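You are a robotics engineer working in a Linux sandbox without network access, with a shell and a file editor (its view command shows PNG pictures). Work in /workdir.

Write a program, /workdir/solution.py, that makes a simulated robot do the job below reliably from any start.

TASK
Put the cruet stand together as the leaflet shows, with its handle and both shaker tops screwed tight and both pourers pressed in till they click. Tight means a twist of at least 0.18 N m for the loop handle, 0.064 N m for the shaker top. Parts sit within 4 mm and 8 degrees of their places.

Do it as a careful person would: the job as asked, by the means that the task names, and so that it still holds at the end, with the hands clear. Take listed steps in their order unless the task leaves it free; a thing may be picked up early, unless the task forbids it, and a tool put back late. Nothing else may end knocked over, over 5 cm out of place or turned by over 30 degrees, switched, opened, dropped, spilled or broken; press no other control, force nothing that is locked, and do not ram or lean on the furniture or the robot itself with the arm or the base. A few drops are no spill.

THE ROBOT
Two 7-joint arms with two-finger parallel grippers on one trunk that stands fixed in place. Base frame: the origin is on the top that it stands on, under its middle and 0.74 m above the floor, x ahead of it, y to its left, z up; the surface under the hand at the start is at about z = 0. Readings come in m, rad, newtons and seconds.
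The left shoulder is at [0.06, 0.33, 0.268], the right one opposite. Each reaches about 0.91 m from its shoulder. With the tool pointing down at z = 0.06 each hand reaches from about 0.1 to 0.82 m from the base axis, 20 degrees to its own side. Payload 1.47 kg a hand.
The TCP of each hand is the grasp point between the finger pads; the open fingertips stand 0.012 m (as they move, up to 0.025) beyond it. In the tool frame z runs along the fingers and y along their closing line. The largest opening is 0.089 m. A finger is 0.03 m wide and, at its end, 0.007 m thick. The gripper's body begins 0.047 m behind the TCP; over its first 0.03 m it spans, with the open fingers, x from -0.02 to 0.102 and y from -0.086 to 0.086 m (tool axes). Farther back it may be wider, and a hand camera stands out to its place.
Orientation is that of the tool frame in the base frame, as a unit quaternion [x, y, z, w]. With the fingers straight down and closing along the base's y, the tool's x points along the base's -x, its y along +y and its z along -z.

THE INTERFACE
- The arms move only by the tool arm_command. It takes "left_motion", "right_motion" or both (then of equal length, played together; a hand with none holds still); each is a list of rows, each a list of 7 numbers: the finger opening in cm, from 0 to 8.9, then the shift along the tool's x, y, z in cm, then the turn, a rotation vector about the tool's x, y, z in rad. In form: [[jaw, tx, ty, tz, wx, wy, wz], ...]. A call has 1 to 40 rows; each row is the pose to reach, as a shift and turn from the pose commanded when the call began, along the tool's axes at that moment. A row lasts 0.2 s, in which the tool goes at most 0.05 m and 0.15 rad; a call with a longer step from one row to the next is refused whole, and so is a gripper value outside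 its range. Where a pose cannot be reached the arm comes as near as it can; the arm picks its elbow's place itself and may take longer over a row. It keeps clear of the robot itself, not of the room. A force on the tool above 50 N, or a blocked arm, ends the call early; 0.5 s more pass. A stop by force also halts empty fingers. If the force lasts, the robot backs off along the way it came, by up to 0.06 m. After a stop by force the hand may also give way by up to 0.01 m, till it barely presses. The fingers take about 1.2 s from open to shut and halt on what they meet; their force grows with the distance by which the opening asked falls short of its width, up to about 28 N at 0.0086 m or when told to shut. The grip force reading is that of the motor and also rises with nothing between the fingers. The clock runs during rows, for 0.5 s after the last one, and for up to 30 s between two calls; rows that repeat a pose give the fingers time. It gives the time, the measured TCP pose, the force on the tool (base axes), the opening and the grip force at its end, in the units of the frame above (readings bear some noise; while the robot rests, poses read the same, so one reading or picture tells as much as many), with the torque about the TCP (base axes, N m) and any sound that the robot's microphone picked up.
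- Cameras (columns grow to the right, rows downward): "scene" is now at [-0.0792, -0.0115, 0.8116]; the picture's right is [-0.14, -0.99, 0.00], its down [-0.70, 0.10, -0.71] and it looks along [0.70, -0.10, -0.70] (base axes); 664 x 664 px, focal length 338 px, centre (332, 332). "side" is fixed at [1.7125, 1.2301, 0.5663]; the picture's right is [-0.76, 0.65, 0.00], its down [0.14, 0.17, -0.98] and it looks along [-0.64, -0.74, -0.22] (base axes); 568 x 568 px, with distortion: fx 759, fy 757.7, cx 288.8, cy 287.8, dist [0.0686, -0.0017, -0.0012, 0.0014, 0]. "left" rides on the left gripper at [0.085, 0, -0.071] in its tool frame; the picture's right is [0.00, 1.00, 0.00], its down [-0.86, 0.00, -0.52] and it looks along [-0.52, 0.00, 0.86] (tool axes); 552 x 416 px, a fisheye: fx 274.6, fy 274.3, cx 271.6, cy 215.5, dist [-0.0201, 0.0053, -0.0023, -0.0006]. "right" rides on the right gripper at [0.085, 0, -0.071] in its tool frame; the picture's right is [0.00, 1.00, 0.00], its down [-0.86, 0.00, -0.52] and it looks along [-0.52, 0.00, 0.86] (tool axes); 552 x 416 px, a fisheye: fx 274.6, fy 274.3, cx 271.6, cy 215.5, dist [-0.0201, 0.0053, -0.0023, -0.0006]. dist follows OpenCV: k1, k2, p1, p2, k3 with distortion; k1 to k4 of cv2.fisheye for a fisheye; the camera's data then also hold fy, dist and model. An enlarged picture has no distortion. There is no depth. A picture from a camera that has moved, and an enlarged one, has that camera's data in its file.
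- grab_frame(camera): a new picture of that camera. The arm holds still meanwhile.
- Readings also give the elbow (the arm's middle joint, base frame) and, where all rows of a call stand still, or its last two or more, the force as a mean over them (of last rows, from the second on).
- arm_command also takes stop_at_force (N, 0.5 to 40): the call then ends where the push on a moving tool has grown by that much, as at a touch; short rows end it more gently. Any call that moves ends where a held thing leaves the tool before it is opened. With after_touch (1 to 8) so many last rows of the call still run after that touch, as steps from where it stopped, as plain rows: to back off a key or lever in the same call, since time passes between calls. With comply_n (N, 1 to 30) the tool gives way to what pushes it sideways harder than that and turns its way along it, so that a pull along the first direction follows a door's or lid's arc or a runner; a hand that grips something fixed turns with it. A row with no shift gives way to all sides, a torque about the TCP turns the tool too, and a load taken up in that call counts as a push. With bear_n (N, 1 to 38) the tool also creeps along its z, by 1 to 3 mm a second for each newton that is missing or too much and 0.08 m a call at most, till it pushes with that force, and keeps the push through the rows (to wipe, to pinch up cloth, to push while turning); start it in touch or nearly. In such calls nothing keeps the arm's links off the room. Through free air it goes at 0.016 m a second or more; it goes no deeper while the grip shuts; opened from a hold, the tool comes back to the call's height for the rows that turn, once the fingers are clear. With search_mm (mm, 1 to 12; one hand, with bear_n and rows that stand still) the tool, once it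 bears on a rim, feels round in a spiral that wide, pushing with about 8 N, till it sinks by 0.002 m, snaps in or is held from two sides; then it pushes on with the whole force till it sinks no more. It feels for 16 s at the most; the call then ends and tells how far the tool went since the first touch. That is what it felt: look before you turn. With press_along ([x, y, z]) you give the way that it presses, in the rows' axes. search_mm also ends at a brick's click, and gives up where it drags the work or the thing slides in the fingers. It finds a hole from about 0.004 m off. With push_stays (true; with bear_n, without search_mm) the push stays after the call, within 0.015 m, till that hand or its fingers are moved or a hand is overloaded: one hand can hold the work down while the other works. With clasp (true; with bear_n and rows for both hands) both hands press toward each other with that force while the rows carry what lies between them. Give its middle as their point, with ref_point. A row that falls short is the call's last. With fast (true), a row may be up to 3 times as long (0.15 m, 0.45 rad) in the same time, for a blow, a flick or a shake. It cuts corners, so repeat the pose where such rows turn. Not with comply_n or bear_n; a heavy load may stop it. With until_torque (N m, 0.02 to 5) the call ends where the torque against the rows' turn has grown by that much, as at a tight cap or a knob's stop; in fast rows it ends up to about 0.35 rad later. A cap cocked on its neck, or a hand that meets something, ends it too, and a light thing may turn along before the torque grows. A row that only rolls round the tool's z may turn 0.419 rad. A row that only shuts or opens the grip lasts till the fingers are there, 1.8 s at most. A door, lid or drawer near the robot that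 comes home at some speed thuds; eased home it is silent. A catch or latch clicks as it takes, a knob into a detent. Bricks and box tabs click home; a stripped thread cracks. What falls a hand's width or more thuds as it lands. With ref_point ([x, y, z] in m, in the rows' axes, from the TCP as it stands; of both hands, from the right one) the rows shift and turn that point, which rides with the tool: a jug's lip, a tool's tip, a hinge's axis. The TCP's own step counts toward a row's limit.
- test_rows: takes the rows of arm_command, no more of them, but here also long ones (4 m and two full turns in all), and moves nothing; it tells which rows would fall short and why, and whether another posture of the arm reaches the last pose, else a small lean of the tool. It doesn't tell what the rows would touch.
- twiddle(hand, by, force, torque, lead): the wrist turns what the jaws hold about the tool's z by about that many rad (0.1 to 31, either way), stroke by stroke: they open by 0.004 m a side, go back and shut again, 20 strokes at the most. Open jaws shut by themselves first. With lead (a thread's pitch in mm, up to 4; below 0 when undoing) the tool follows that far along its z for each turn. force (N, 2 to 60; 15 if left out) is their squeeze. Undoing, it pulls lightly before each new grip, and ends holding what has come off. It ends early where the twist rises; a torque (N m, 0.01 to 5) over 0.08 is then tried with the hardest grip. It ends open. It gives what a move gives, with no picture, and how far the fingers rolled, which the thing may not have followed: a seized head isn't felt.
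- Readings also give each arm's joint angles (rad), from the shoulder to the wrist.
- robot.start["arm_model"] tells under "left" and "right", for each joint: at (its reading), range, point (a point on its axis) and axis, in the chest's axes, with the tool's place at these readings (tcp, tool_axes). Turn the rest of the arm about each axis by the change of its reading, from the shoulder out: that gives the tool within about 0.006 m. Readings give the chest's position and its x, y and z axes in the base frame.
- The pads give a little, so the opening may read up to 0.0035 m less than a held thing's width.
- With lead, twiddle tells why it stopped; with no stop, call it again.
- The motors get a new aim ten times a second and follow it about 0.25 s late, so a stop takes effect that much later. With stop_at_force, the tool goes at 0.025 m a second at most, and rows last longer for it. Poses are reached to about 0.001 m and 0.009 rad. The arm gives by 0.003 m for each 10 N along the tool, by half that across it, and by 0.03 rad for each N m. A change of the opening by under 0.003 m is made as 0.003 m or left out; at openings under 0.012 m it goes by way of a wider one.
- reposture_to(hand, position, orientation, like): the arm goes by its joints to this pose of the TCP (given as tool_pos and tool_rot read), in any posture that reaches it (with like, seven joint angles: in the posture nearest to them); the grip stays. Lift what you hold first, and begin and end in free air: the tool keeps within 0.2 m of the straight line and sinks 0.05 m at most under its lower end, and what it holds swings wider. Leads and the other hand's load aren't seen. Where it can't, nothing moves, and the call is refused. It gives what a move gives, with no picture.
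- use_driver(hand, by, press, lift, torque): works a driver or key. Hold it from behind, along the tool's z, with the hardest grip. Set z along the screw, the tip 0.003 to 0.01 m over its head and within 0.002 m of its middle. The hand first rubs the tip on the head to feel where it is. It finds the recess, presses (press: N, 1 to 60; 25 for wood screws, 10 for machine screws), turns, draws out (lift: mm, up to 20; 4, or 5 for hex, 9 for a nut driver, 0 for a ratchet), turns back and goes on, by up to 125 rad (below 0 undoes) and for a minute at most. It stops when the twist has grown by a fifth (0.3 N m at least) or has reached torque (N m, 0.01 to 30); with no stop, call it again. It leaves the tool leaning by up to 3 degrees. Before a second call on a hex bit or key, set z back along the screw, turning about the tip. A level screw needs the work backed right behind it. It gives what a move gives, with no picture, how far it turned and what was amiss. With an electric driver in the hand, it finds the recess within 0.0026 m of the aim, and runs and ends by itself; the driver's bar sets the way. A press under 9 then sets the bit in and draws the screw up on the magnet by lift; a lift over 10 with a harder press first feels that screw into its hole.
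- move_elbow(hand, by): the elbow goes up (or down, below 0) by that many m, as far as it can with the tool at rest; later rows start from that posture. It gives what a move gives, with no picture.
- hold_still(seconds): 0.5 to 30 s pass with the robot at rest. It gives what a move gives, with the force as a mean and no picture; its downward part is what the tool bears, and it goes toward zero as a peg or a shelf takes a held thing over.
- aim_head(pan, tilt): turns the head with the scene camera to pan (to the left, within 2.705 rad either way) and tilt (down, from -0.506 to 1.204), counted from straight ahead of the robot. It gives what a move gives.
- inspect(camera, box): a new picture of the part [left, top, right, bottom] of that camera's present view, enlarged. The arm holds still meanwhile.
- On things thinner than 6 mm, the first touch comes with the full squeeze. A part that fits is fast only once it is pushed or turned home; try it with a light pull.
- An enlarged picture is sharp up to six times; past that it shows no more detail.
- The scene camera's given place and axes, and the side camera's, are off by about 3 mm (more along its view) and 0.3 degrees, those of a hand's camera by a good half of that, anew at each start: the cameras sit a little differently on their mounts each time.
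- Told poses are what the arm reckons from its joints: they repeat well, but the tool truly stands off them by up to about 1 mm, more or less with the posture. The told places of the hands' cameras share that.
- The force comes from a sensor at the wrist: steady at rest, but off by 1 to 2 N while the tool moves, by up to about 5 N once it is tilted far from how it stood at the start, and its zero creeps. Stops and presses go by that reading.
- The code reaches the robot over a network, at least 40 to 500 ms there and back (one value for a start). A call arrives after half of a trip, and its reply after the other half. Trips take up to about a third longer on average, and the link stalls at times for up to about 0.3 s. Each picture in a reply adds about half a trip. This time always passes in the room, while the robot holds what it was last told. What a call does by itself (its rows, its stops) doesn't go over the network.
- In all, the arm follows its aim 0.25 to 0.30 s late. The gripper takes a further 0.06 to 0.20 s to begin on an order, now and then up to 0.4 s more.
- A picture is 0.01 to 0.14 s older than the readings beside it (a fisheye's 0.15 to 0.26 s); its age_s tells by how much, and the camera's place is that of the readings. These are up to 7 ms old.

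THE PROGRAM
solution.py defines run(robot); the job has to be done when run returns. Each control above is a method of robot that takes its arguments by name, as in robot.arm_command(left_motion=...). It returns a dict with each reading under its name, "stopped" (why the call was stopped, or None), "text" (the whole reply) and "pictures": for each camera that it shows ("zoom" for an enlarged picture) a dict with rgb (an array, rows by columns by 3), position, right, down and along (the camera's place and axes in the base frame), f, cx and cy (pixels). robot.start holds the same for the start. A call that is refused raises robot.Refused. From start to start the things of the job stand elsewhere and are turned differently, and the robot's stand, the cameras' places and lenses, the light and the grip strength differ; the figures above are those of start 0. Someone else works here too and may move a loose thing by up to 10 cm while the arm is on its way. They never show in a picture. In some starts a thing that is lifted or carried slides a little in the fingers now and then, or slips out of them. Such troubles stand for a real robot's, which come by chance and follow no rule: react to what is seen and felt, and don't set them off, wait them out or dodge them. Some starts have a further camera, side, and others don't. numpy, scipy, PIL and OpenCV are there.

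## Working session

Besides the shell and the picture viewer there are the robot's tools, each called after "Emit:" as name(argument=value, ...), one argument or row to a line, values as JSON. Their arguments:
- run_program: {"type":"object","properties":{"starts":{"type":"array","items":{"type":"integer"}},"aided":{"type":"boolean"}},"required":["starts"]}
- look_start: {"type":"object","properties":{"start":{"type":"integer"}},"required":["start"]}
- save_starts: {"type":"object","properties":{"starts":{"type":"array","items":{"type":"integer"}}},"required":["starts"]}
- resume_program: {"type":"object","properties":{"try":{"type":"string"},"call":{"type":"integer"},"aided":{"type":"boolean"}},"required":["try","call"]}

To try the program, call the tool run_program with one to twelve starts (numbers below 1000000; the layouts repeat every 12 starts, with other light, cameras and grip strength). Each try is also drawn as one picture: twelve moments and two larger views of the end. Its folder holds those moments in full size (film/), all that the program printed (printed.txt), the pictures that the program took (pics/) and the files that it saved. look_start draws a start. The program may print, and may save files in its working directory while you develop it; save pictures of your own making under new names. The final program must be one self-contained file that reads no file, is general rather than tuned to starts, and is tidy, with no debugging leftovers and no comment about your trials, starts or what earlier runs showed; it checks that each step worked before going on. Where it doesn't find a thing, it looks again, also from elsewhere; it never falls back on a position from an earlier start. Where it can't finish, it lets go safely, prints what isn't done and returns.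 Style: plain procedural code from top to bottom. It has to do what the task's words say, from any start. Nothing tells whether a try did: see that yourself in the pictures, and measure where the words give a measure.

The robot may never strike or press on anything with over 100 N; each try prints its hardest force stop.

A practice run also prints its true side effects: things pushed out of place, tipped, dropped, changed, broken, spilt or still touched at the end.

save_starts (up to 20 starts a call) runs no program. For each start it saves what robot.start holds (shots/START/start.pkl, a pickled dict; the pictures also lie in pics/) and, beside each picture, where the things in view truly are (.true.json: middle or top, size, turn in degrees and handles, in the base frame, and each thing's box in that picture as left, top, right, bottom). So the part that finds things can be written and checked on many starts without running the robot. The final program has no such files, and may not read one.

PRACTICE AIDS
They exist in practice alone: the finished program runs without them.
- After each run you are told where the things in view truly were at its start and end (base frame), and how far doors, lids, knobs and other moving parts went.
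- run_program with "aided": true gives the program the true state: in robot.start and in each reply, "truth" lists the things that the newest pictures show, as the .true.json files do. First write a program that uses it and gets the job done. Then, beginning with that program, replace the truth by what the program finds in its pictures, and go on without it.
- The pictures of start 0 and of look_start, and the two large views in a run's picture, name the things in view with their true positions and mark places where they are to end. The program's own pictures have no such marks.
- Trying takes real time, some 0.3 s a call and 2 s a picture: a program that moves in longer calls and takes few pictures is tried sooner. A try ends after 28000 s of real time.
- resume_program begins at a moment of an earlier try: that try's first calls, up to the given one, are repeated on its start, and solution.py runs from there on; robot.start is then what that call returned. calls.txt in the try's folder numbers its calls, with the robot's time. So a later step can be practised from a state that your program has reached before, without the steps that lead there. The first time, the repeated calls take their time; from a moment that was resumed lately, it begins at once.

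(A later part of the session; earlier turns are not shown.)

```bash
cd /workdir; cat dev/p/4_see* dev/p/5_find*
```

```text
# ---------------------------------------------------------------- outlines and how well a picture shows them

def rim(radius, z, front, back=None, x=0.0, y=0.0):
    """A round edge. It shows where the face `front` is turned to the eye, and the face `back` away from it.

    A face is given by its normal: 0 outward, 90 up, 180 inward. An edge is a set of rows, each with a point,
    the edge's direction, an offset across the line of sight, and two normals that must face the eye.
    """
    out = circle(radius, 0, step=2 + radius / 10) / radius
    normals = [out * np.cos(a) + [0, 0, np.sin(a)] for a in np.radians([front, front if back is None else back + 180])]
    return np.hstack([out * radius + [x, y, z], np.cross([0, 0, 1], out), 0 * out[:, :1], *normals])


def ridge(a, b, normal=(0, 0, 1), offset=0.0, step=3):
    """A straight edge from a to b."""
    points, along = line(a, b, step), np.subtract(b, a) / np.linalg.norm(np.subtract(b, a))
    return np.array([[*p, *along, offset, *normal, *normal] for p in (points[1:] + points[:-1]) / 2])


def ridges(corners, step=3):
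    return np.vstack([ridge(a, b, step=step) for a, b in zip(corners, corners[1:])])


def flanks(radius, a, b):
    """The two outlines of a round bar from a to b; a and b may be plain heights on the axis."""
    a, b = [p if np.ndim(p) else (0, 0, p) for p in (a, b)]
    return np.vstack([ridge(a, b, (0, 0, 0), side * radius) for side in (1, -1)])


LOOP = heading(np.arange(-150, 151, 10))[:, ::-1] * 20.5 + [0, 0, 71.5]
EDGES = {
    'dish': [rim(82.6, 12, 90), rim(79.6, 12, 90), rim(77.7, 6, 180)],
    'carrier': [ridges(frame((8.9, 8.9), 66.4), 2), ridges(frame((4.5, 4.5), 66.4), 2)] + [
        rim(r - inward, z, face, None, x, y) for x, y, r in RINGS.values()
        for inward, z, face in ((0, 33, 90), (2.4, 33, 90), (0, 24.8, 0), (2.3, 24.8, 180))],
    'handle': [flanks(4, a, b) for a, b in zip(LOOP, LOOP[1:])] + [flanks(7.9, 18, 46)],
    'cruet': [flanks(21, 2, 66), rim(20.5, 0, 0), rim(21, 22.3, 0), rim(21.2, 60.5, 0), rim(20.8, 68.7, 180, 90),
              rim(14.9, 76.3, 90), rim(10.5, 96, 90), rim(10.5, 110, 90), flanks(10.4, 97, 109), flanks(7, 97, 109)],
    'shaker': [flanks(16.1, 2, 48), rim(15.2, 0, 0), rim(16.1, 12.6, 0), rim(16.1, 49.8, 0), rim(16.1, 49.6, 90, 0),
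               rim(14.1, 47.4, 90), rim(12, 50.2, 90), rim(12.1, 60.2, 90), flanks(12, 51, 60)],
    'holder': [flanks(13.9, 0, 52), rim(13.8, 0, 0), rim(14, 52, 0), rim(14, 52, 90, 0), rim(13.8, 0, -90, 0)],
    'top': [flanks(16, 0, 13), rim(16, 0, 0), rim(16, 13.5, 0), rim(16, 13.5, 70, 0), rim(16, 0, -90, 0), rim(13, 0, -90)],
    'pourer': [flanks(6.7, 0, 11), flanks(11.9, 12, 23), flanks(3.2, 28, 37), flanks(2.7, 37, 45), flanks(2.1, 45, 54),
               rim(6.3, 0, 0), rim(6.3, 0, -90, 0), rim(11.8, 12, 0), rim(11.8, 12, -90, 0), rim(11.8, 23.4, 0),
               rim(11.8, 23.4, 75, 0)],
    'socket': [rim(11.5, 12, 90), rim(7.5, 12, 90), rim(11.5, 0, 0)],
    'tray': [ridges(frame(TRAY_HALF, TRAY_RIM), 12)],
    'leaflet': [ridges([(97, -210, 0), (97, 210, 0), (-53, 210, 265), (-53, -210, 265), (97, -210, 0)], 12),
                ridges([(60, -210, 0), (-96, -210, 0), (-96, 210, 0), (60, 210, 0)], 12)],
}
# Where the coloured things show their colour, and that colour as logarithms of red/green, green/blue and brightness.
PAINT = {
    'cruet': [rim(21, 30, 0), rim(21, 42, 0), rim(9, 74, 90)], 'shaker': [rim(16, 20, 0), rim(16, 27, 0)],
    'holder': [rim(14, 6, 0), rim(14, 16, 0), rim(14, 26, 0)], 'top': [rim(8, 17, 90), rim(8, 0, -90), rim(16, 7, 0)],
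    'pourer': [rim(12, 18, 0), rim(7, 6, 0), rim(9, 25, 90)], 'socket': [rim(9.5, 12, 90)],
    'tray': [ridges(frame(TRAY_HALF - 20, TRAY_FLOOR), 40)], 'cloth': [ridge((-1, 0, 20), (1, 0, 20))],
}
COLOUR = {'oil': (0.17, 1, 4.55), 'vinegar': (0.72, 0, 4.2), 'salt': (0.02, 0.1, 4.9), 'pepper': (0.12, 0.25, 3.6),
          'holder': (-0.4, -0.05, 3.9), 'top': (0.03, 0.09, 4.7), 'pourer': (0.03, 0.08, 3.9),
          'tray': (-0.24, 0.22, 4.5), 'socket': (-0.3, 0.21, 4.3)}


def edges(name):
    """A thing's edges. Once the carrier sits on the dish, the dish is known by both."""
    model = np.vstack(EDGES[shape(name)])
    if name == 'dish' and fitted:
        model = np.vstack([model, edges('carrier') + DISH_FLOOR * np.eye(13)[2]])
    return model


def project(view, points):
    """Columns and rows of the points in the picture."""
    seen = (points - view['eye']) @ view['axes']
    depth = np.maximum(seen[..., 2], 1)
    return view['f'] * seen[..., 0] / depth + view['cx'], view['f'] * seen[..., 1] / depth + view['cy']


def prepare(picture):
    """A picture with its camera in mm, and its edges as thin lines that carry their doubled direction."""
    tone = cv2.GaussianBlur(np.sqrt(picture['rgb'].astype(np.float32) + 8), (0, 0), 1.0)
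    gx, gy = cv2.Sobel(tone, -1, 1, 0), cv2.Sobel(tone, -1, 0, 1)
    strength = gx ** 2 + gy ** 2
    channel = strength.argmax(2)[..., None]
    dx, dy = [(1000 * np.take_along_axis(g, channel, 2)[..., 0]).astype(np.int16) for g in (gx, gy)]
    thin = cv2.Canny(dx, dy, 0, 0, L2gradient=True) > 0
    strength = strength.sum(2)
    weight = thin / (strength + 25 * np.percentile(strength, 30) + 0.5)
    lines = np.dstack([(gx ** 2 - gy ** 2).sum(2), 2 * (gx * gy).sum(2)]) * weight[..., None]
    return dict(rgb=cv2.GaussianBlur(picture['rgb'], (0, 0), 1.0), lines=lines.astype(np.float32), blur=0,
                eye=1000 * np.array(picture['position']), axes=camera_axes(picture),
                f=picture['f'], cx=picture['cx'], cy=picture['cy'])


def photo(hand, place, size):
    """An enlarged picture from the hand's camera of what lies within size of the place.

    The camera is reckoned from the tool, so that its error is the same when a part is taken and when it is set.
    """
    lens = state['lens'][hand]
    tcp, tool = measured(hand)
    ray = ((place - tcp) @ tool - lens['eye']) @ lens['axes']
    aside = np.linalg.norm(ray[:2]) + 1e-6
    half = min(lens['size'].min() // 2, int(lens['f'] * np.arctan(size / np.linalg.norm(ray))))
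    centre = np.clip(lens['centre'] + lens['f'] * np.arctan2(aside, ray[2]) * ray[:2] / aside, half, lens['size'] - half)
    box = [int(edge) for edge in (*(centre - half), *(centre + half))]
    view = prepare(call('inspect', camera=hand, box=box)['pictures']['zoom'])
    view.update(eye=tcp + tool @ lens['eye'], axes=tool @ lens['axes'])
    return view


def sample(image, columns, rows):
    return cv2.remap(image, columns.astype(np.float32), rows.astype(np.float32), cv2.INTER_LINEAR)


def outline(view, model, poses):
    """For each pose and edge point: its column and row, its doubled direction, and how much it shows."""
    spin = turn(poses[:, 3], poses[:, 4])
    to_camera = (view['axes'].T @ spin).astype(np.float32)
    point, along, front, back = [
        np.moveaxis((to_camera.reshape(-1, 3) @ model[:, i:i + 3].T.astype(np.float32)).reshape(len(poses), 3, -1), 1, 0)
        for i in (0, 3, 7, 10)]
    ray = point + ((poses[:, :3] - view['eye']) @ view['axes']).T[..., None].astype(np.float32)
    shows = ((ray * front).sum(0) <= 0) & ((ray * back).sum(0) <= 0)
    radius = model[:, 6].astype(np.float32)
    if radius.any():
        near = ray - along * (ray * along).sum(0)
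        apart = np.maximum((near ** 2).sum(0), 1)
        shows &= apart > radius ** 2
        ray += (np.cross(along, near, axis=0) * np.sqrt(np.abs(apart - radius ** 2)) - near * radius) * (radius / apart)
    x, y = ray[:2] / np.maximum(ray[2], 1)
    dx, dy = along[0] - x * along[2], along[1] - y * along[2]
    length = np.sqrt(dx ** 2 + dy ** 2) + 1e-6
    columns, rows = view['f'] * x + view['cx'], view['f'] * y + view['cy']
    shows &= (np.minimum(columns, rows) > 0) & (columns < view['rgb'].shape[1] - 1) & (rows < view['rgb'].shape[0] - 1)
    return columns, rows, np.stack([dy ** 2 - dx ** 2, -2 * dx * dy], -1) / length[..., None] ** 2, shows * length


def match(views, model, poses, slack):
    """For each pose, the share of the outline that the pictures show to within about slack mm."""
    found, total, shown = np.zeros((3, len(poses)))
    middles = poses[:, :3] + turn(poses[:, 3], poses[:, 4]) @ model[:, :3].mean(0)
    reach = np.ptp(model[:, :3], axis=0).max() / 2
    for view in views:
        distance = np.linalg.norm(middles - view['eye'], axis=1)
        half = np.array(view['rgb'].shape[1::-1])[:, None] / 2
        inside = np.flatnonzero((np.abs(project(view, middles) - half) < half + reach * view['f'] / distance).all(0))
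        if not len(inside):
            continue
        blur = 1.4 ** max(0, round(np.log(slack * view['f'] / distance[inside].mean()) / np.log(1.4)))
        if blur != view['blur']:
            view.update(blur=blur, blurred=cv2.GaussianBlur(view['lines'], (0, 0), blur) * 2.5 * blur)
        for part in np.array_split(inside, 1 + len(inside) * len(model) // 50000):
            columns, rows, direction, weight = outline(view, model, poses[part])
            fit = np.minimum(np.einsum('nmi,nmi->nm', sample(view['blurred'], columns, rows), direction), 1)
            found[part] += (fit * weight).sum(1) / distance[part] ** 4
            total[part] += weight.sum(1) / distance[part] ** 4
            shown[part] += weight.sum(1)
    return found / (total + 1e-20) * np.minimum(1, shown / (0.35 * len(model)))


def colours(views, name, poses):
    """The mean colour that the pictures show where the thing would show its own."""
    found, total = np.zeros((len(poses), 3)), np.full((len(poses), 1), 1e-3)
    paint = np.vstack(PAINT[shape(name)])
    spin = turn(poses[:, 3], poses[:, 4]).transpose(0, 2, 1)
    for view in views:
        ray = view['eye'] - poses[:, None, :3] - paint[:, :3] @ spin
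        columns, rows, _, shows = outline(view, paint, poses)
        weight = (shows > 0) * ((ray * (paint[:, 7:10] @ spin)).sum(-1) / (ray ** 2).sum(-1) * 400) ** 2
        found += (np.log(sample(view['rgb'], columns, rows) + 8.0) * weight[..., None]).sum(1)
        total += weight.sum(1, keepdims=True)
    return found / total @ np.array([[1, 0, 1 / 3], [-1, 1, 1 / 3], [0, -1, 1 / 3]])


def nearest(view, points):
    """A picture of how far from the eye the body with these points is; infinite where it is not."""
    depths = (points - view['eye']) @ view['axes'][:, 2]
    spots = np.column_stack([*np.clip(project(view, points), -999, 9999), depths])[depths > 20]
    picture = np.full(view['rgb'].shape[:2], 1e6, np.float32)
    for column, row, depth in spots[np.argsort(-spots[:, 2])]:
        cv2.circle(picture, (int(column), int(row)), int(4 * view['f'] / depth + 0.5), depth, -1)
    return picture


def in_sight(view, model, pose, cover):
    """The edges at this pose that the body with the points `cover` does not hide."""
    columns, rows, _, _ = outline(view, model, pose[None])
    depths = (placed(model[:, :3], pose) - view['eye']) @ view['axes'][:, 2]
    shown = sample(nearest(view, cover), columns, rows)[0] > depths - 5
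    return model[shown] if shown.mean() > 0.15 else model


def climb(rate, pose, moves, size, least=0.05):
    """The pose near this one that rates best. It tries mixes of the moves, in ever smaller sizes."""
    mixes = grid(*[[0, -1, 1]] * len(moves)) @ np.array(moves, float)
    for _ in range(60):
        rates = rate(pose + size * mixes, max(size, 0.35))
        pose = pose + size * mixes[np.argmax(rates)]
        if np.argmax(rates) == 0:
            size /= 2
            if size < least:
                break
    return pose, rates.max()


# ---------------------------------------------------------------- finding things

# The ways in which a thing can rest, as (height of its foot, tilt); the usual way comes first.
RESTS = {'cruet': [(0, 0), (21, 90)], 'shaker': [(0, 0), (16, 90)], 'holder': [(0, 0), (14, 90)],
         'top': [(0, 0), (18, 180), (16, 90)], 'pourer': [(12, 90), (0, 0)], 'handle': [(0, 0), (8, 93)]}
MIDDLE = {'cruet': 40, 'shaker': 28, 'holder': 28, 'handle': 48, 'top': 9, 'pourer': 18}
# The things to look for. The plainest come first, and then no longer mislead the search for the others.
SOUGHT = ('tray 1', 'tray 2', 'dish', 'carrier', 'oil', 'vinegar', 'pepper', 'salt', 'socket 1', 'socket 2',
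          'handle', 'top 1', 'top 2', 'holder', 'socket 3', 'pourer 1', 'pourer 2')


def middle(name, poses):
    poses = np.asarray(poses)
    return poses[..., :3] + MIDDLE.get(shape(name), 10) * turn(poses[..., 3], poses[..., 4])[..., 2]


def is_round(name, tilt):
    """Whether the thing looks the same at any yaw."""
    turns = shape(name) in ('carrier', 'handle', 'tray', 'leaflet') or name == 'dish' and fitted
    return not turns and not 5 < tilt < 175


def doubt(name):
    """Notes that the thing may not be where it was seen."""
    state['doubts'].append((name, middle(name, things[name])))


def doubts(name, poses):
    """By how much these poses of the thing are marked down for earlier doubts."""
    near = [np.linalg.norm(middle(name, poses) - place, axis=-1) < 15 for doubted, place in state['doubts'] if doubted == name]
    return 0.12 * sum(near)


def rating(views, name, poses, slack):
    """How well the pictures show the thing at each pose, by its outline and its colour."""
    rates = match(views, edges(name), poses, slack)
    if name.split()[0] in COLOUR:
        gap = np.linalg.norm((colours(views, name, poses) - COLOUR[name.split()[0]]) / [0.15, 0.3, 0.5], axis=1)
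        rates -= 0.12 * np.clip(gap - 1.2, 0, 3)
    return rates


def leans(name, pose):
    """Whether an end of a lying pourer may rest on something."""
    points = obstacles(name)
    axis = placed(line((0, 0, 0), (0, 0, 54), 3), pose)
    return name.startswith('pourer') and cKDTree(points[points[:, 2] > 10, :2]).query(axis[:, :2])[0].min() < 6


def refine(views, name, model, pose, size, slack):
    """The best pose near this one, resting in the same way, and how well its outline shows."""
    moves = [[1, 0, 0, 0, 0], [0, 1, 0, 0, 0]]
    if not is_round(name, pose[4]):
        by = 0.4 if shape(name) in ('tray', 'leaflet') else 1.5
        moves.append([*np.cross(middle(name, pose) - pose[:3], [0, 0, np.radians(by)]), by, 0])
    if shape(name) == 'pourer' and pose[4] > 5:
        if leans(name, pose):
            moves.append([0, 0, MIDDLE['pourer'] * np.radians(3), 0, 3])
        else:
            pose = np.array([*pose[:2], floor(middle(name, pose)) + 12, pose[3], 90])
    return climb(lambda poses, step: match(views, model, poses, max(step, slack)), pose, moves, size, slack / 4)


def scan(views, name, poses, step):
    """The best pose near any of these, which lie about step apart, and its rating."""
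    model = edges(name)
    for thin, keep in ((len(model) // 24 | 1, max(3000, len(poses) // 30)), (len(model) // 70 | 1, 1500)):
        rates = [match(views, model[::thin], part, step * 0.6) for part in np.array_split(poses, 1 + len(poses) // 80000)]
        poses = poses[np.argsort(-np.concatenate(rates))[:keep]]
    rates = rating(views, name, poses, step * 0.6)
    found = []
    for _ in range(8):
        best = poses[np.argmax(rates)]
        found.append(refine(views, name, model, best, step / 2, step / 4)[0])
        rates[(np.linalg.norm(poses[:, :3] - best[:3], axis=1) < 2.5 * step) & (np.abs(wrap(poses[:, 3] - best[3])) < 25)] = -1
    rates = rating(views, name, np.array(found), step / 4) - doubts(name, np.array(found))
    return found[np.argmax(rates)], rates.max()


def search(views, name):
    """Searches the whole table for the thing, in each way that it can rest."""
    step = {'tray': 12, 'dish': 6, 'carrier': 5}.get(shape(name), 4)
    places = grid(np.arange(340, 770, step), np.arange(-680, 720, step), [0], [0], [0])
    trays = np.array([pose for other, pose in things.items() if shape(other) == 'tray' and other != name])
    if shape(name) == 'tray' and len(trays):
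        places = places[np.linalg.norm(places[:, :2] - trays[0, :2], axis=1) > 200]
    elif len(trays):
        places = places[places[:, 0] < trays[:, 0].max() + 190]
        places[:, 2] = floor(places) * (name != 'dish')
    if len(state['cloth']):
        places = places[cKDTree(state['cloth'][:, :2]).query(places[:, :2])[0] > 5]
    found = []
    for height, tilt in RESTS.get(shape(name), [(0, 0)]):
        yaws = np.arange(0, 180, 4) if shape(name) == 'tray' else np.arange(0, 360, 12)
        poses = grid([0], [0], [height], [0] if is_round(name, tilt) else yaws, [tilt])
        poses[:, :2] -= middle(name, poses)[:, :2]
        pose, rate = scan(views, name, (places[:, None] + poses).reshape(-1, 5), step)
        found.append((pose, rate - 0.05 * len(found)))
        if rate > 0.5:
            break
    return max(found, key=lambda item: item[1])


def note(name, pose):
    """Notes where a thing is. It takes along what sits on it."""
    old = things.get(name, pose)
    by = pose[3] - old[3]
    for part in things.keys() & PARTS:
        offset = things[part][:3] - old[:3]
        if offset[2] > 3 and np.linalg.norm(offset[:2]) < (75 if name == 'dish' else 8):
            things[part] = np.array([*placed(offset, [*pose[:3], by, 0]), things[part][3] + by, things[part][4]])
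    things[name] = pose


def blank(views, points):
    """Wipes out the edges near these points, which a thing that has been found accounts for."""
    for view in views:
        view['lines'][nearest(view, points) < 1e5] = view['blur'] = 0


def find_cloth(views):
    """Points over a heap of red cloth, which is taken to rise steeply from its edge."""
    xs, ys = np.arange(250, 800, 6), np.arange(-800, 1000, 6)
    places = grid(xs, ys, [0], [0], [0])
    colour = cv2.GaussianBlur(colours(views, 'cloth', places).reshape(len(xs), len(ys), 3), (0, 0), 1.5)
    red = ((colour[..., 0] > 0.36) & (colour[..., 1] < 0.35)).astype(np.uint8)
    red = cv2.morphologyEx(red, cv2.MORPH_OPEN, cv2.getStructuringElement(cv2.MORPH_ELLIPSE, (13, 13)))
    places[:, 2] = np.minimum(7 * cv2.distanceTransform(red, cv2.DIST_L2, 3).ravel(), 140)
    return places[places[:, 2] > 0, :3]


def find_leaflet():
    """The leaflet stands next to the arms; the head's camera looks down on it."""
    call('aim_head', pan=0, tilt=1.2)
    rows, columns = state['robot'].start['pictures']['scene']['rgb'].shape[:2]
    box = [columns // 5, rows // 5, columns * 4 // 5, rows * 4 // 5]
    view = prepare(call('inspect', camera='scene', box=box)['pictures']['zoom'])
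    poses = grid(np.arange(100, 320, 8), np.arange(-400, 400, 8), [0], np.arange(-20, 21, 2), [0])
    pose, rate = scan([view], 'leaflet', poses, 8)
    if rate > 0.3:
        things['leaflet'] = pose


def account_for(views, name, pose):
    note(name, pose)
    for part in [name] + fitted * (name == 'dish'):
        if shape(part) != 'tray':
            blank(views, placed(skin(part), things[part]))


def identify(views):
    """Checks in these pictures that each thing is where it was, and searches for the others. Returns the missing parts."""
    state['cloth'] = find_cloth(views)
    if len(state['cloth']):
        blank(views, state['cloth'] * [1, 1, 0])
    unknown, missing = [], []
    for name in SOUGHT:
        if name not in fitted and (name != 'socket 3' or 'handle' in fitted):
            known = name in things and name != state['loose'] and not doubts(name, things[name])
            pose, rate = refine(views, name, edges(name), things[name], 2, 1) if known else (None, 0)
            account_for(views, name, pose) if rate > 0.4 else unknown.append(name)
    for name in unknown:
        pose, rate = search(views, name)
        if name == state['loose']:  # these pictures do not tell a part in its seat from that seat
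            seat = things[name] if seated(name) else seat_pose(name)
            pose, rate = max((pose, rate), (seat, max(0.31, 0.6 - doubts(name, seat))), key=lambda item: item[1])
        account_for(views, name, pose) if rate > 0.3 else missing.append(name)
    return [name for name in missing if name in PARTS]


def survey():
    """Looks down on the table with both hands. What is not found is looked for again from elsewhere."""
    if 'leaflet' not in things:
        find_leaflet()
    for shift in ([0, 0, 0, 0, 0], [50, 40, -30, 0, 0], [-30, -40, 0, 0, 10]):
        views = []
        for hand in HANDS:
            use(hand)
            for y in (100, 290, 480):
                travel(hand, station(hand, y) + shift)
                for x, aside in grid([455, 620], [-120, 120]):
                    views.append(photo(hand, np.array([x, state['pose'][hand][1] + aside, 0]), 135))
        missing = identify(views)
        if not missing:
            return
    raise RuntimeError(f'the {missing[0]} is nowhere to be seen')


def fingers(hand):
    """Points on the hand's fingers, in the base frame."""
    tcp, tool = measured(hand)
    return hand_skin(hand_boxes(width(hand) + 4)[:2], 6) @ tool.T + tcp


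def locate(view, name, pose, cover):
    """The pose of a thing in a close picture, near the given one, and its rating."""
    model = in_sight(view, edges(name), pose, cover)
    shifts = np.arange(-8, 9, 2)
    poses = pose + grid(shifts, shifts, [0], [0] if is_round(name, pose[4]) else np.arange(-12, 13, 3), [0])
    rates = match([view], model, poses, 1.2) - 0.015 * seated(name) * np.linalg.norm(poses[:, :2] - pose[:2], axis=1)
    return refine([view], name, model, poses[np.argmax(rates)], 1, 0.4)


def look(hand, name):
    """Finds a thing exactly, in a close picture of where it should be. Returns the picture, and whether it is beyond doubt."""
    view = photo(hand, middle(name, things[name]), 110 if name in ('dish', 'carrier') else 68)
    tcp, tool = measured(hand)
    held = state['held'][hand]
    others = obstacles(name, held and held['name'], name == 'dish' and 'carrier')
    cover = np.vstack([others, fingers(hand), load(hand) @ tool.T + tcp])
    pose, rate = locate(view, name, things[name], cover)
    if shape(name) == 'top' and is_round(name, pose[4]) and not seated(name):
        flipped = np.array([*placed(np.array([0, 0, 18]), pose), pose[3], 180 - pose[4]])
        flipped, better = locate(view, name, flipped, cover)
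        if better > max(rate + 0.1, 0.4):
            things[name] = flipped
            raise RuntimeError(f'the {name} lies the other way up')
    if rate < 0.3:
        doubt(name)
        raise RuntimeError(f'the {name} is not where it should be')
    note(name, pose)
    if rate > 0.45:
        state['doubts'] = [(other, place) for other, place in state['doubts'] if other != name or np.linalg.norm(place - middle(name, pose)) > 15]
    return view, rate > 0.45


def calibrate(hand):
    """Looks at the dish from three sides. The part of its place that turns with the hand is the camera's error."""
    use(hand)
    terms, places = [], []
    for yaw in middle_yaw(hand, things['dish']) + np.array([-110, 0, 110]):
        travel(hand, [*things['dish'][:2], 150, yaw, 0])
        views = [look(hand, 'dish')[0]]
        places += list(climb(lambda poses, step: match(views, edges('dish'), poses, step), things['dish'], np.eye(5)[:3], 2)[0][:3])
        terms += list(np.hstack([np.eye(3)[:, :2], -measured(hand)[1]]))
    fit = np.linalg.lstsq(terms, places, rcond=None)[0]
    if np.abs(terms @ fit - places).max() > 1.5:
        raise RuntimeError('the dish has moved between the pictures')
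    state['lens'][hand]['eye'] += fit[2:]
    things['dish'][:2] = fit[:2]
```

```bash
cd /workdir; cat dev/p/6_task*
```

```text
# ---------------------------------------------------------------- taking and setting down

# Grips on a thing that stands: its width, the fingers' opening, the height of the TCP over its foot,
# and the pitches of the hand in the order of preference.
GRIP = {
    'dish': (9.5, 40, 75, [0]), 'carrier': (18, 40, 68, [0]), 'handle': (8, 40, 76, [0]),
    'holder': (28, 40, 63.7, [30, -30, 20, -20]), 'shaker': (32, 44, 63.7, [30, -30, 20, -20]),
    'top': (32, 44, 29.7, [30, -30]), 'cruet': (21, 34, 123, [0]), 'pourer': (24, 34, 32, [-45]),
}
# Grips on a thing that lies, from which a quarter turn stands it up: width, opening, the TCP's place along it, pitch.
TIP = {'pourer': (24, 34, 32, 45), 'top': (32, 44, 26, 60), 'shaker': (32, 44, 45, 60), 'holder': (28, 40, 45, 60),
       'cruet': (42, 54, 66, 60), 'handle': (16, 60, 38, 60)}
# Grips on a thing that lies, from straight above: width, opening, places along it, and the pads' depth under its axis.
LIFTS = {
    'pourer': [(24, 32, (18, 11, 25, 5, 31), 3), (23.5, 32, (18, 11, 25), -3), (6, 14, (43, 48), 3), (14, 20, (-7, -9), 2.5)],
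    'top': [(32, 42, (7, 0, 14), 5)], 'shaker': [(32, 42, (28, 18, 38), 5)], 'holder': [(28, 38, (28, 18, 38), 5)],
    'cruet': [(42, 52, (40, 28, 52), 5)], 'handle': [(16, 26, (32, 22), 4)],
}
SLIDE = 16  # how far a carried thing may have slid down in the fingers
AROUND = np.arange(0, 360, 10.0)
DABS = 0.55 * np.sqrt(np.arange(32))[:, None] * heading(137.5 * np.arange(32))  # a spiral of places round a hole


def nearer_hand(name):
    return min(HANDS, key=lambda hand: np.linalg.norm(things[name][:2] - shoulder(hand)[:2]))


def sizes(name):
    """The width at which the thing is held as it rests now, and the opening for that."""
    return (TIP if things[name][4] > 45 else GRIP)[shape(name)][:2]


def grips(hand, name, pose, pitch):
    """The hand's poses that hold the thing, were it at this pose. If it does not stand, they can tip it up."""
    kind = shape(name)
    if pose[4] < 45:
        yaws = {'carrier': pose[3] + AROUND[::9], 'handle': pose[3] + AROUND[9::18]}.get(kind, AROUND)
        height, aside = pose[2] + GRIP[kind][2], 24.3 * np.sin(np.radians(pitch)) * (kind == 'pourer')
    else:
        aside, pitch = TIP[kind][2:]
        height = floor(middle(name, pose)) + heading(pitch) @ [24.5, 15, 0] + 1.3
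        yaws, aside = ([pose[3]], aside) if pose[4] < 135 else (AROUND, 13.7)
    return within_wrist(hand, [[*(pose[:2] + aside * heading(yaw)[:2]), height, yaw, pitch] for yaw in yaws])


def best(hand, poses, opening, points):
    """The pose with the most room, and that room. Among roomy poses the wrist's middle is preferred."""
    gaps = merit(hand, poses, opening, points)
    i = np.argmax(np.minimum(gaps, 12) - np.abs(poses[:, 3] - middle_yaw(hand, poses)) / 100 - np.arange(len(poses)) / 1000)
    return poses[i], gaps[i]


def grasp(hand, name, options, fit=None):
    """Looks at the thing twice from close by, and shuts the fingers on it at the best of options(pose)."""
    size, opening = fit or sizes(name)
    use(hand)
    grip, gap = best(hand, options(things[name]), opening, obstacles(name))
    if gap < 0.5:
        doubt(name)
        travel(hand, [*things[name][:2], 210, middle_yaw(hand, things[name]), 0])
        look(hand, name)
        raise RuntimeError(f'there is no room to take the {name}')
    # A part in its seat is found by what it sits on, unless the camera looks straight down on it.
    shown = SEATS[name][0] if seated(name) and grip[4] < 15 else name
    # A standing loop shows its yaw only when it is seen face on.
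    aside = np.copysign(90, middle_yaw(hand, grip) - grip[3]) * (shown == 'handle' and things[name][4] < 45)
    state['jaw'][hand] = state['opening'] = opening
    travel(hand, grip + [0, 0, 60, aside, 0])
    for turned, height in ((aside, 55), (0, 35)):
        sure = look(hand, shown)[1]
        poses = options(things[name])
        grip = poses[np.argmin(np.linalg.norm(poses - grip, axis=1))]
        glide(hand, [grip + [0, 0, 55, turned, 0], grip + [0, 0, height, turned, 0]])
    state['rest'] = reading(hand, 'ft_force'), reading(hand, 'ft_torque')
    move(hand, grip, step=6, stop_at_force=6)
    if actual(hand)[2] > grip[2] + 2 or not -4 < set_jaws(hand, 0) - size < 2.5:
        state['failed'].append(grip)
        if not sure:
            doubt(name)
        raise RuntimeError(f'the fingers did not get hold of the {name}')


def hold(hand, name):
    """Notes how the hand holds the thing, which the fingers have set in their middle."""
    pose, grip = things[name], state['pose'][hand]
    tcp, tool = measured(hand)
    state['held'][hand] = dict(name=name, origin=grip, foot=(pose[:3] - tcp) @ tool * [1, 0, 1],
                               axes=tool.T @ turn(grip[3] if is_round(name, pose[4]) else pose[3], pose[4]))
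    state['loose'] = None


def carried(hand, pose):
    """The pose of what the hand holds, were the hand at this pose."""
    held, tool = state['held'][hand], tool_axes(pose)
    axes = tool @ held['axes']
    yaw = np.degrees(np.arctan2(-axes[0, 1], axes[1, 1]))
    tilt = np.degrees(np.arctan2(axes[:, 2] @ heading(yaw), axes[2, 2]))
    return np.array([*(pose[:3] + tool @ held['foot']), yaw + 180 * (tilt < -45), abs(tilt)])


def check_hold(hand):
    """Looks at what the hand holds, for how far it has slid down and how far aside the camera takes it to be."""
    held = state['held'][hand]
    name, pose = held['name'], carried(hand, actual(hand))
    tcp, tool = measured(hand)
    pose[:3] = tcp + tool @ held['foot']
    view = photo(hand, middle(name, pose), 110 if name == 'carrier' else 55)
    model = in_sight(view, edges(name), pose, fingers(hand))
    moves = [[*tool[:, 1], 0, 0]]
    if name != 'handle':  # its loop is seen edge on, which does not show its height
        moves.append([0, 0, 1, 0, 0])
        poses = pose + grid([0], [0], np.arange(-SLIDE, 2), [0], [0])
        pose = poses[np.argmax(match([view], model, poses, 0.8))]
    pose, rate = climb(lambda poses, step: match([view], model, poses, step), pose, moves, 0.8)
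    if rate > 0.25:
        held['foot'] = (pose[:3] - tcp) @ tool


def carrying_to(hand, place, yaw, pitch):
    """The hand's pose, at this yaw and pitch, that brings the foot of what it holds to the place."""
    foot = tool_axes([0, 0, 0, yaw, pitch]) @ state['held'][hand]['foot']
    return np.array([*(np.asarray(place)[:3] - foot), yaw, pitch])


def lower(hand, goal, clear, force=5):
    """Goes down to the goal, feeling its way for the last clear mm. Returns how far over the goal it is stopped."""
    glide(hand, raised(goal, clear))
    move(hand, raised(goal, -3), step=force / 2, stop_at_force=force)
    return actual(hand)[2] - goal[2]


def release(hand):
    state['held'][hand] = None
    set_jaws(hand, state['opening'])
    glide(hand, raised(actual(hand), 60), step=15)


def let_go(hand):
    """After a mishap: puts back what the hand still holds, opens it and lifts it clear."""
    held = state['held'][hand]
    if held and width(hand) > 1:
        if not held.get('returned'):
            held['returned'] = True
            travel(hand, raised(held['origin'], 25))
        move(hand, [*state['pose'][hand][:2], held['origin'][2] - 3, *state['pose'][hand][3:]], step=3, stop_at_force=5)
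    state['held'][hand] = None
    if state['jaw'][hand] == 0:
        set_jaws(hand, state['opening'])
    if state['pose'][hand][2] < 220:
        move(hand, raised(actual(hand), 60), step=5, stop_at_force=8)


# ---------------------------------------------------------------- things that lie, or stand in a tight place

def put_down(hand, name, pitch):
    """Sets the part that has just been taken down in the open, with the hand at this pitch, so that it can be taken again."""
    hold(hand, name)
    points = obstacles(name)
    homes = np.array([things[n] for n in things if shape(n) in ('tray', 'dish')])
    spots = grid(homes[:, 0].mean() + np.arange(-90, 91, 15), np.arange(homes[:, 1].min() - 120, homes[:, 1].max() + 121, 15))
    far = np.linalg.norm(spots - [500, 0.75 * shoulder(hand)[1]], axis=1)
    spot = spots[np.argmax(np.minimum(cKDTree(points[:, :2]).query(spots)[0], 70) - far / 30)]
    body = np.vstack([load(hand), hand_skin(hand_boxes(width(hand))[:1], 8)])
    plans = []
    for goal in within_wrist(hand, [[*spot, 0, yaw, pitch] for yaw in AROUND[::2]]):
        goal[:2] += spot - middle(name, carried(hand, goal))[:2]
        goal[2] = floor(spot) - (body @ tool_axes(goal)[2]).min()
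        pose = carried(hand, goal)
        height, pose[4] = min(RESTS[shape(name)], key=lambda rest: abs(rest[1] - pose[4]))
        pose[2] = floor(spot) + height
        gap = merit(hand, goal, state['opening'], points)[0]
        if pose[4] > 45:
            gap = min(gap, merit(hand, grips(hand, name, pose, 0), TIP[shape(name)][1], points)[0])
        plans.append((min(gap, 15) - abs(goal[3] - state['pose'][hand][3]) / 100, goal, pose))
    _, goal, pose = max(plans, key=lambda plan: plan[0])
    travel(hand, raised(goal, 30))
    lower(hand, goal, SLIDE)
    things[name] = pose
    release(hand)
    look(hand, name)


def roll_clear(hand, name):
    """Rolls a lying thing under the shut fingertips, to the side where it has more room. It goes half as far as they do."""
    size, _, places, _ = LIFTS[shape(name)][0]
    crown = np.array([0, 0, places[0]])
    tree = cKDTree(obstacles(name)[:, :2])
    sides = things[name][3] + np.array([90, -90])
    way = max(heading(sides), key=lambda way: tree.query((placed(crown, things[name]) + 20 * way)[:2])[0])
    grasp(hand, name, lambda pose: within_wrist(
        hand, [[*(placed(crown, pose) - 9 * way + [0, 0, size / 2 + 26]), yaw, 0] for yaw in sides]), (0, 0))
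    push(hand, [0, 0, 7], state['rest'][0])
    move(hand, state['pose'][hand] + [*(36 * way), 0, 0], step=4)
    things[name] = things[name] + [*(18 * way), 0, 0]
    release(hand)
    look(hand, name)


def take_lying(hand, name):
    """Takes a lying thing from straight above, after rolling it clear if there is no room for the fingers."""
    def options(pose, places, depth):
        return within_wrist(hand, [[*(placed(np.array([0, 0, along]), pose) + [0, 0, 24.3 - depth]), pose[3] + flip, 0]
                                   for along in places for flip in (0, 180)])
    lifts = LIFTS[shape(name)]
    for rolls_left in (2, 1, 0):
        # A grip over the axis stays above the rims, wherever they are, and so needs less room.
        gaps = [best(hand, options(things[name], places, depth), opening, obstacles(name))[1] * (4 if depth < 0 else 1)
                for _, opening, places, depth in lifts]
        if max(gaps) > 2.5 or not rolls_left:
            break
        roll_clear(hand, name)
    size, opening, *where = lifts[np.argmax(np.minimum(gaps, 4))]
    grasp(hand, name, lambda pose: options(pose, *where), (size, opening))


def make_ready(hand, name):
    """Moves a part from a tight place into the open, and stands it up. A pourer is tipped up only on its way."""
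    for _ in range(2):
        pose, points, pitches = things[name], obstacles(name), GRIP[shape(name)][3]
        gap = max(best(hand, grips(hand, name, pose, pitch), sizes(name)[1], points)[1] for pitch in pitches)
        if 45 < pose[4] < 135 and (gap < 3 or leans(name, pose)):
            take_lying(hand, name)
            put_down(hand, name, 0)
        elif pose[4] < 45 and gap < 3 and pitches[0]:
            grasp(hand, name, lambda pose: grips(hand, name, pose, 0))
            put_down(hand, name, 0)
        if pose[4] < 45 or shape(name) == 'pourer':
            return
        grasp(hand, name, lambda pose: grips(hand, name, pose, 0))
        put_down(hand, name, state['pose'][hand][4] - 90)


# ---------------------------------------------------------------- the stand as a whole

def turn_stand(hand, by):
    """Lifts the stand just off the table by its handle, and turns it."""
    def options(pose):
        poses = grips(hand, 'handle', pose, 0)
        return poses[[np.argmin(np.abs(poses[:, 3] + by / 2 - middle_yaw(hand, pose)))]]
    grasp(hand, 'handle', options)
    start = state['pose'][hand]
    move(hand, raised(start, 9), step=3)
    stopped = move(hand, start + [0, 0, 9, by, 0], swing=6, until_torque=0.15)
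    end = np.array([*start[:3], state['pose'][hand][3], 0])
    move(hand, raised(end, -3), step=2, stop_at_force=16)
    note('dish', things['dish'] + end - start)
    release(hand)
    look(hand, 'dish')
    if stopped:
        raise RuntimeError('the stand did not turn freely')


def present(hand, rate, enough):
    """Turns the stand, if need be, till rate() finds enough room for the work at hand."""
    rates, kept = [], dict(things)
    for by in sorted(range(-160, 181, 20), key=abs):
        note('dish', things['dish'] + [0, 0, 0, by, 0])
        rates.append((min(rate(), enough), -abs(by), by))
        things.update(kept)
        if rates[-1][0] >= enough or 'handle' not in fitted:
            break
    by = max(rates)[2]
    parts = int(np.ceil(abs(by) / 120))
    for _ in range(parts):
        turn_stand(hand, by / parts)


def plan_setting(hand, name):
    """The hand's pose that sets the part in its seat, at a pitch at which it can be taken too, and the room."""
    _, opening, _, pitches = GRIP[shape(name)]
    points = obstacles(name, SEATS[name][0])
    plans = []
    for pitch in pitches:
        goal, gap = best(hand, grips(hand, name, seat_pose(name), pitch), opening, points[points[:, 2] > 40])
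        if gap > 0:
            gap = min(gap, best(hand, grips(hand, name, things[name], pitch), sizes(name)[1], obstacles(name))[1] + 3)
        plans.append((min(gap, 6), -len(plans), goal))
        if gap >= 6:
            break
    gap, _, goal = max(plans)
    return goal, gap


def feel_for_seat(hand, goal, sunk, force):
    """Dabs round a rim with what the hand holds, till it sinks to less than sunk mm over the goal."""
    for aside in DABS:
        pose = actual(hand)
        if pose[2] - goal[2] < sunk:
            break
        dab = goal + [*aside, 0, 0]
        glide(hand, [raised(pose, 3), [*dab[:2], pose[2] + 3, *dab[3:]]], step=2)
        move(hand, raised(dab, -3), step=force / 2, stop_at_force=force)


def deliver(hand, name, yaw, pitch):
    """Carries the part over its seat, looks at the part and the seat once more, and lowers it into that seat."""
    base, _, entry = SEATS[name]
    hold(hand, name)
    lookout = carrying_to(hand, raised(seat_pose(name), entry + 24), yaw, pitch)
    if base != 'dish':
        lookout[:3] += 35 * heading(yaw) if pitch > 0 else [0, 0, 55]
        lookout = best(hand, lookout + grid([0], [0], [0, 25, 50, 75], [0], [0]), width(hand), obstacles(name))[0]
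    travel(hand, lookout)
    check_hold(hand)
    look(hand, base)
    goal = carrying_to(hand, seat_pose(name), yaw, pitch)
    if base != 'dish' and pitch > 0:
        travel(hand, raised(goal, entry + SLIDE))
    sunk, force = min(entry * 0.55, SLIDE), 5 if base == 'dish' else 3
    lower(hand, goal, entry + SLIDE, force)
    feel_for_seat(hand, goal, sunk, force)
    # A threaded part that sinks no deeper anywhere has slid in the fingers, and its thread has caught.
    if actual(hand)[2] - goal[2] > (SLIDE if shape(name) in ('handle', 'top') else sunk):
        raise RuntimeError(f'the {name} does not go into its seat')
    if actual(hand)[2] - goal[2] > 1.5:
        move(hand, [*actual(hand)[:2], *raised(goal, -3)[2:]], step=2, stop_at_force=5)
    things[name] = pose = np.array([*seat_pose(name)[:3], carried(hand, goal)[3], 0])
    state.update(loose=name, turned=0.0, sunk=0.0)
    release(hand)
    look(hand, name)
    if not seated(name):
        doubt(name)
        raise RuntimeError(f'the {name} is not in its seat')
    if name == 'handle':  # the stud centres it better than a picture shows
        things[name] = pose


def insert(name):
    """Sets a part loosely in its seat, unless it is there already."""
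    if not seated(name):
        hand = nearer_hand(name)
        make_ready(hand, name)
        present(hand, lambda: plan_setting(hand, name)[1], 5)
        goal, gap = plan_setting(hand, name)
        if gap < 0.5:
            raise RuntimeError(f'there is no room to set the {name}')
        grasp(hand, name, lambda pose: grips(hand, name, pose, goal[4]))
        deliver(hand, name, *goal[3:])


def hand_at_stand():
    """The hand that has worked last."""
    return min(HANDS, key=lambda hand: np.linalg.norm(state['pose'][hand][:2] - things['dish'][:2]))


# ---------------------------------------------------------------- the steps

def square_up(hand):
    """Takes the dish's square post anew till the opening shows that the pads lie on its faces."""
    way = 1
    for _ in range(6):
        before = width(hand)
        off = np.degrees(np.arcsin(np.clip((before / 8.1) ** 2 - 1, 0, 1))) / 2
        if off < 3:
            return
        set_jaws(hand, 24)
        glide(hand, state['pose'][hand] + [0, 0, 0, way * off, 0])
        if set_jaws(hand, 0) > before + 0.2:
            way = -way
    raise RuntimeError('the fingers do not lie square on the post')


def place_dish():
    """Sets the dish where both hands can work on it, with its post at a known yaw."""
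    hand = nearer_hand('dish')
    points = obstacles('dish')
    spots = grid(np.arange(470, 561, 10), np.arange(-200, 201, 10), [0])
    free = cKDTree(points[points[:, 2] < 30, :2]).query(spots[:, :2])[0]
    spot = spots[np.argmin(np.linalg.norm(spots - [500, 10, 0], axis=1) + 10 * np.maximum(0, 112 - free))]
    grasp(hand, 'dish', lambda pose: grips(hand, 'dish', pose, 0)[::9])
    square_up(hand)
    hold(hand, 'dish')
    goal = carrying_to(hand, spot, state['pose'][hand][3] + wrap(10 - state['pose'][hand][3], 90), 0)
    travel(hand, raised(goal, 24))
    if lower(hand, goal, SLIDE) > SLIDE - 2:
        raise RuntimeError('the dish does not come down on the table')
    things['dish'] = np.array([*spot, 190, 0])
    release(hand)
    look(hand, 'dish')
    state['site'] = things['dish'][:2].copy()


def fit_carrier():
    if not seated('carrier'):
        # The post's yaw holds only as long as nothing has moved or touched the dish.
        if np.linalg.norm(things['dish'][:2] - state.pop('site', np.inf)) > 8:
            place_dish()
            del state['site']
        hand = nearer_hand('carrier')

        def options(pose):
            poses = grips(hand, 'carrier', pose, 0)
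            return poses[np.abs(poses[:, 3] + wrap(things['dish'][3] - pose[3]) - middle_yaw(hand, things['dish'])) < 140]
        grasp(hand, 'carrier', options)
        deliver(hand, 'carrier', state['pose'][hand][3] + wrap(things['dish'][3] - things['carrier'][3]), 0)
    things['dish'][3] = things['carrier'][3]
    fitted.append('carrier')


def tighten_handle(hand, force):
    """Turns the handle on in small steps and returns the twist. A loop that is nearly in line is brought into line."""
    push(hand, [0, 0, force], state['rest'][0])
    most = 0
    for _ in range(12):
        send(hand, state['pose'][hand] - [0, 0, 0, 3, 0])
        twist = (reading(hand, 'ft_torque') - state['rest'][1])[2]
        most = max(most, twist)
        if most > 0.28 and not (twist == most < 0.5 and 4 < wrap(state['pose'][hand][3] - things['dish'][3], 180) < 20):
            break
    return most


def fit_handle():
    insert('handle')
    hand = hand_at_stand()
    grasp(hand, 'handle', lambda pose: grips(hand, 'handle', pose, 0))
    goal, last = state['pose'][hand].copy(), middle_yaw(hand, things['dish']) - 90
    force = twist = 0
    for _ in range(16):
        move(hand, [*goal[:2], goal[2] - 2, *state['pose'][hand][3:]])
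        goal[2:4] = goal[2] - (state['pose'][hand][3] - last) / 360, last
        stopped = move(hand, raised(goal, -2), until_torque=0.1)
        if stopped:
            force = min(force + 5, 20)
            twist = tighten_handle(hand, force)
        things['handle'][2:4] = max(74, goal[2] - GRIP['handle'][2]), actual(hand)[3] + 90
        if twist > 0.25:
            break
        if not stopped:
            move(hand, goal)
            set_jaws(hand, 68)
            glide(hand, goal + [0, 0, 0, 180, 0], swing=23)
            set_jaws(hand, 0)
    else:
        raise RuntimeError('the handle does not come tight')
    yaw = things['handle'][3]
    set_jaws(hand, 14)
    release(hand)
    look(hand, 'dish')
    things['handle'][2:4] = 74, yaw
    fitted.append('handle')


def fill_ring(name):
    insert(name)
    fitted.append(name)


def stroke_range(hand, name):
    """The widest run of poses, counter-clockwise, through which the hand can turn a top on its shaker."""
    runs = [[]]
    for pitch in GRIP['top'][3]:
        poses = grips(hand, name, raised(seat_pose(name), -4), pitch)
        poses = poses[np.argsort(poses[:, 3])]
        runs.append([])
        for pose, gap in zip(poses, merit(hand, poses, 40, obstacles(name, SEATS[name][0]), lift=14)):
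            runs[-1].append(pose) if gap > 2.5 else runs.append([])
    return np.array(max(runs, key=len))


def fit_top(name):
    """Screws a top down. The push keeps the shaker from turning along till the twist is about twice what is asked."""
    insert(name)
    hand = hand_at_stand()
    present(hand, lambda: len(stroke_range(hand, name)), 9)
    run = stroke_range(hand, name)
    if len(run) < 4:
        raise RuntimeError(f'there is no room to turn the {name}')
    grasp(hand, name, lambda pose: np.array([[*pose[:2], pose[2] + GRIP['top'][2], *grip[3:]] for grip in run]))
    entry, first, last = state['pose'][hand], run[-1, 3], run[0, 3]
    tight, limit = False, state['turned'] + 1400
    while not tight and state['turned'] < limit:
        start, press = state['pose'][hand], 8 if state['turned'] < 1000 else 12
        move(hand, raised(start, -press))
        height = actual(hand)[2]
        stopped = move(hand, [*start[:2], start[2] - press, last, start[4]], until_torque=0.09)
        stroke = start[3] - actual(hand)[3]
        state['turned'] += max(stroke, 10)
        state['sunk'] += height - actual(hand)[2]
        tight = stopped and state['sunk'] > 3 and state['turned'] > (600 if stroke < 50 else 900)
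        if not stopped:
            move(hand, raised(state['pose'][hand], press))
        things[name][2] = seat_pose(name)[2] - min(6, state['turned'] / 130)
        set_jaws(hand, 40)
        glide(hand, [*entry[:2], things[name][2] + GRIP['top'][2] + 2, first, entry[4]])
        set_jaws(hand, 0)
    goal = state['pose'][hand]
    push(hand, [0, 0, 13], state['rest'][0])
    move(hand, [*state['pose'][hand][:3], min(entry[3], first - 30), entry[4]], swing=4)
    move(hand, raised(actual(hand), -1))
    set_jaws(hand, 40)
    glide(hand, [*goal[:3], *entry[3:]])
    release(hand)
    look(hand, name)
    if not tight:
        raise RuntimeError(f'the {name} does not come tight')
    fitted.append(name)


def fit_pourer(name):
    """Sets a pourer in its cruet's neck, and presses on its collar, with the spout between the fingers, till it clicks."""
    state['snapped'] = False
    insert(name)
    hand, cruet = hand_at_stand(), SEATS[name][0]

    def plan():
        poses = within_wrist(hand, [[*raised(things[name], 50)[:3], yaw, 0] for yaw in AROUND])
        return best(hand, poses, 12, obstacles(name, cruet))
    present(hand, lambda: plan()[1], 5)
    goal, gap = plan()
    if gap < 0.5:
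        raise RuntimeError(f'there is no room to press the {name}')
    use(hand)
    state['jaw'][hand] = 12
    travel(hand, raised(goal, 55))
    look(hand, name)
    goal[:2] = things[name][:2]
    rest = reading(hand, 'ft_force')
    if abs(lower(hand, raised(goal, -4), 45) - 4) > 4:
        doubt(name)
        raise RuntimeError(f'the fingers did not come down on the collar of the {name}')
    for force in (10, 17, 24, 31, 38):
        if not state['snapped']:
            push(hand, [0, 0, force], rest)
    move(hand, raised(actual(hand), 10))
    glide(hand, raised(goal, 55))
    look(hand, name)
    if not state['snapped']:
        raise RuntimeError(f'the {name} did not click')
    fitted.append(name)
```

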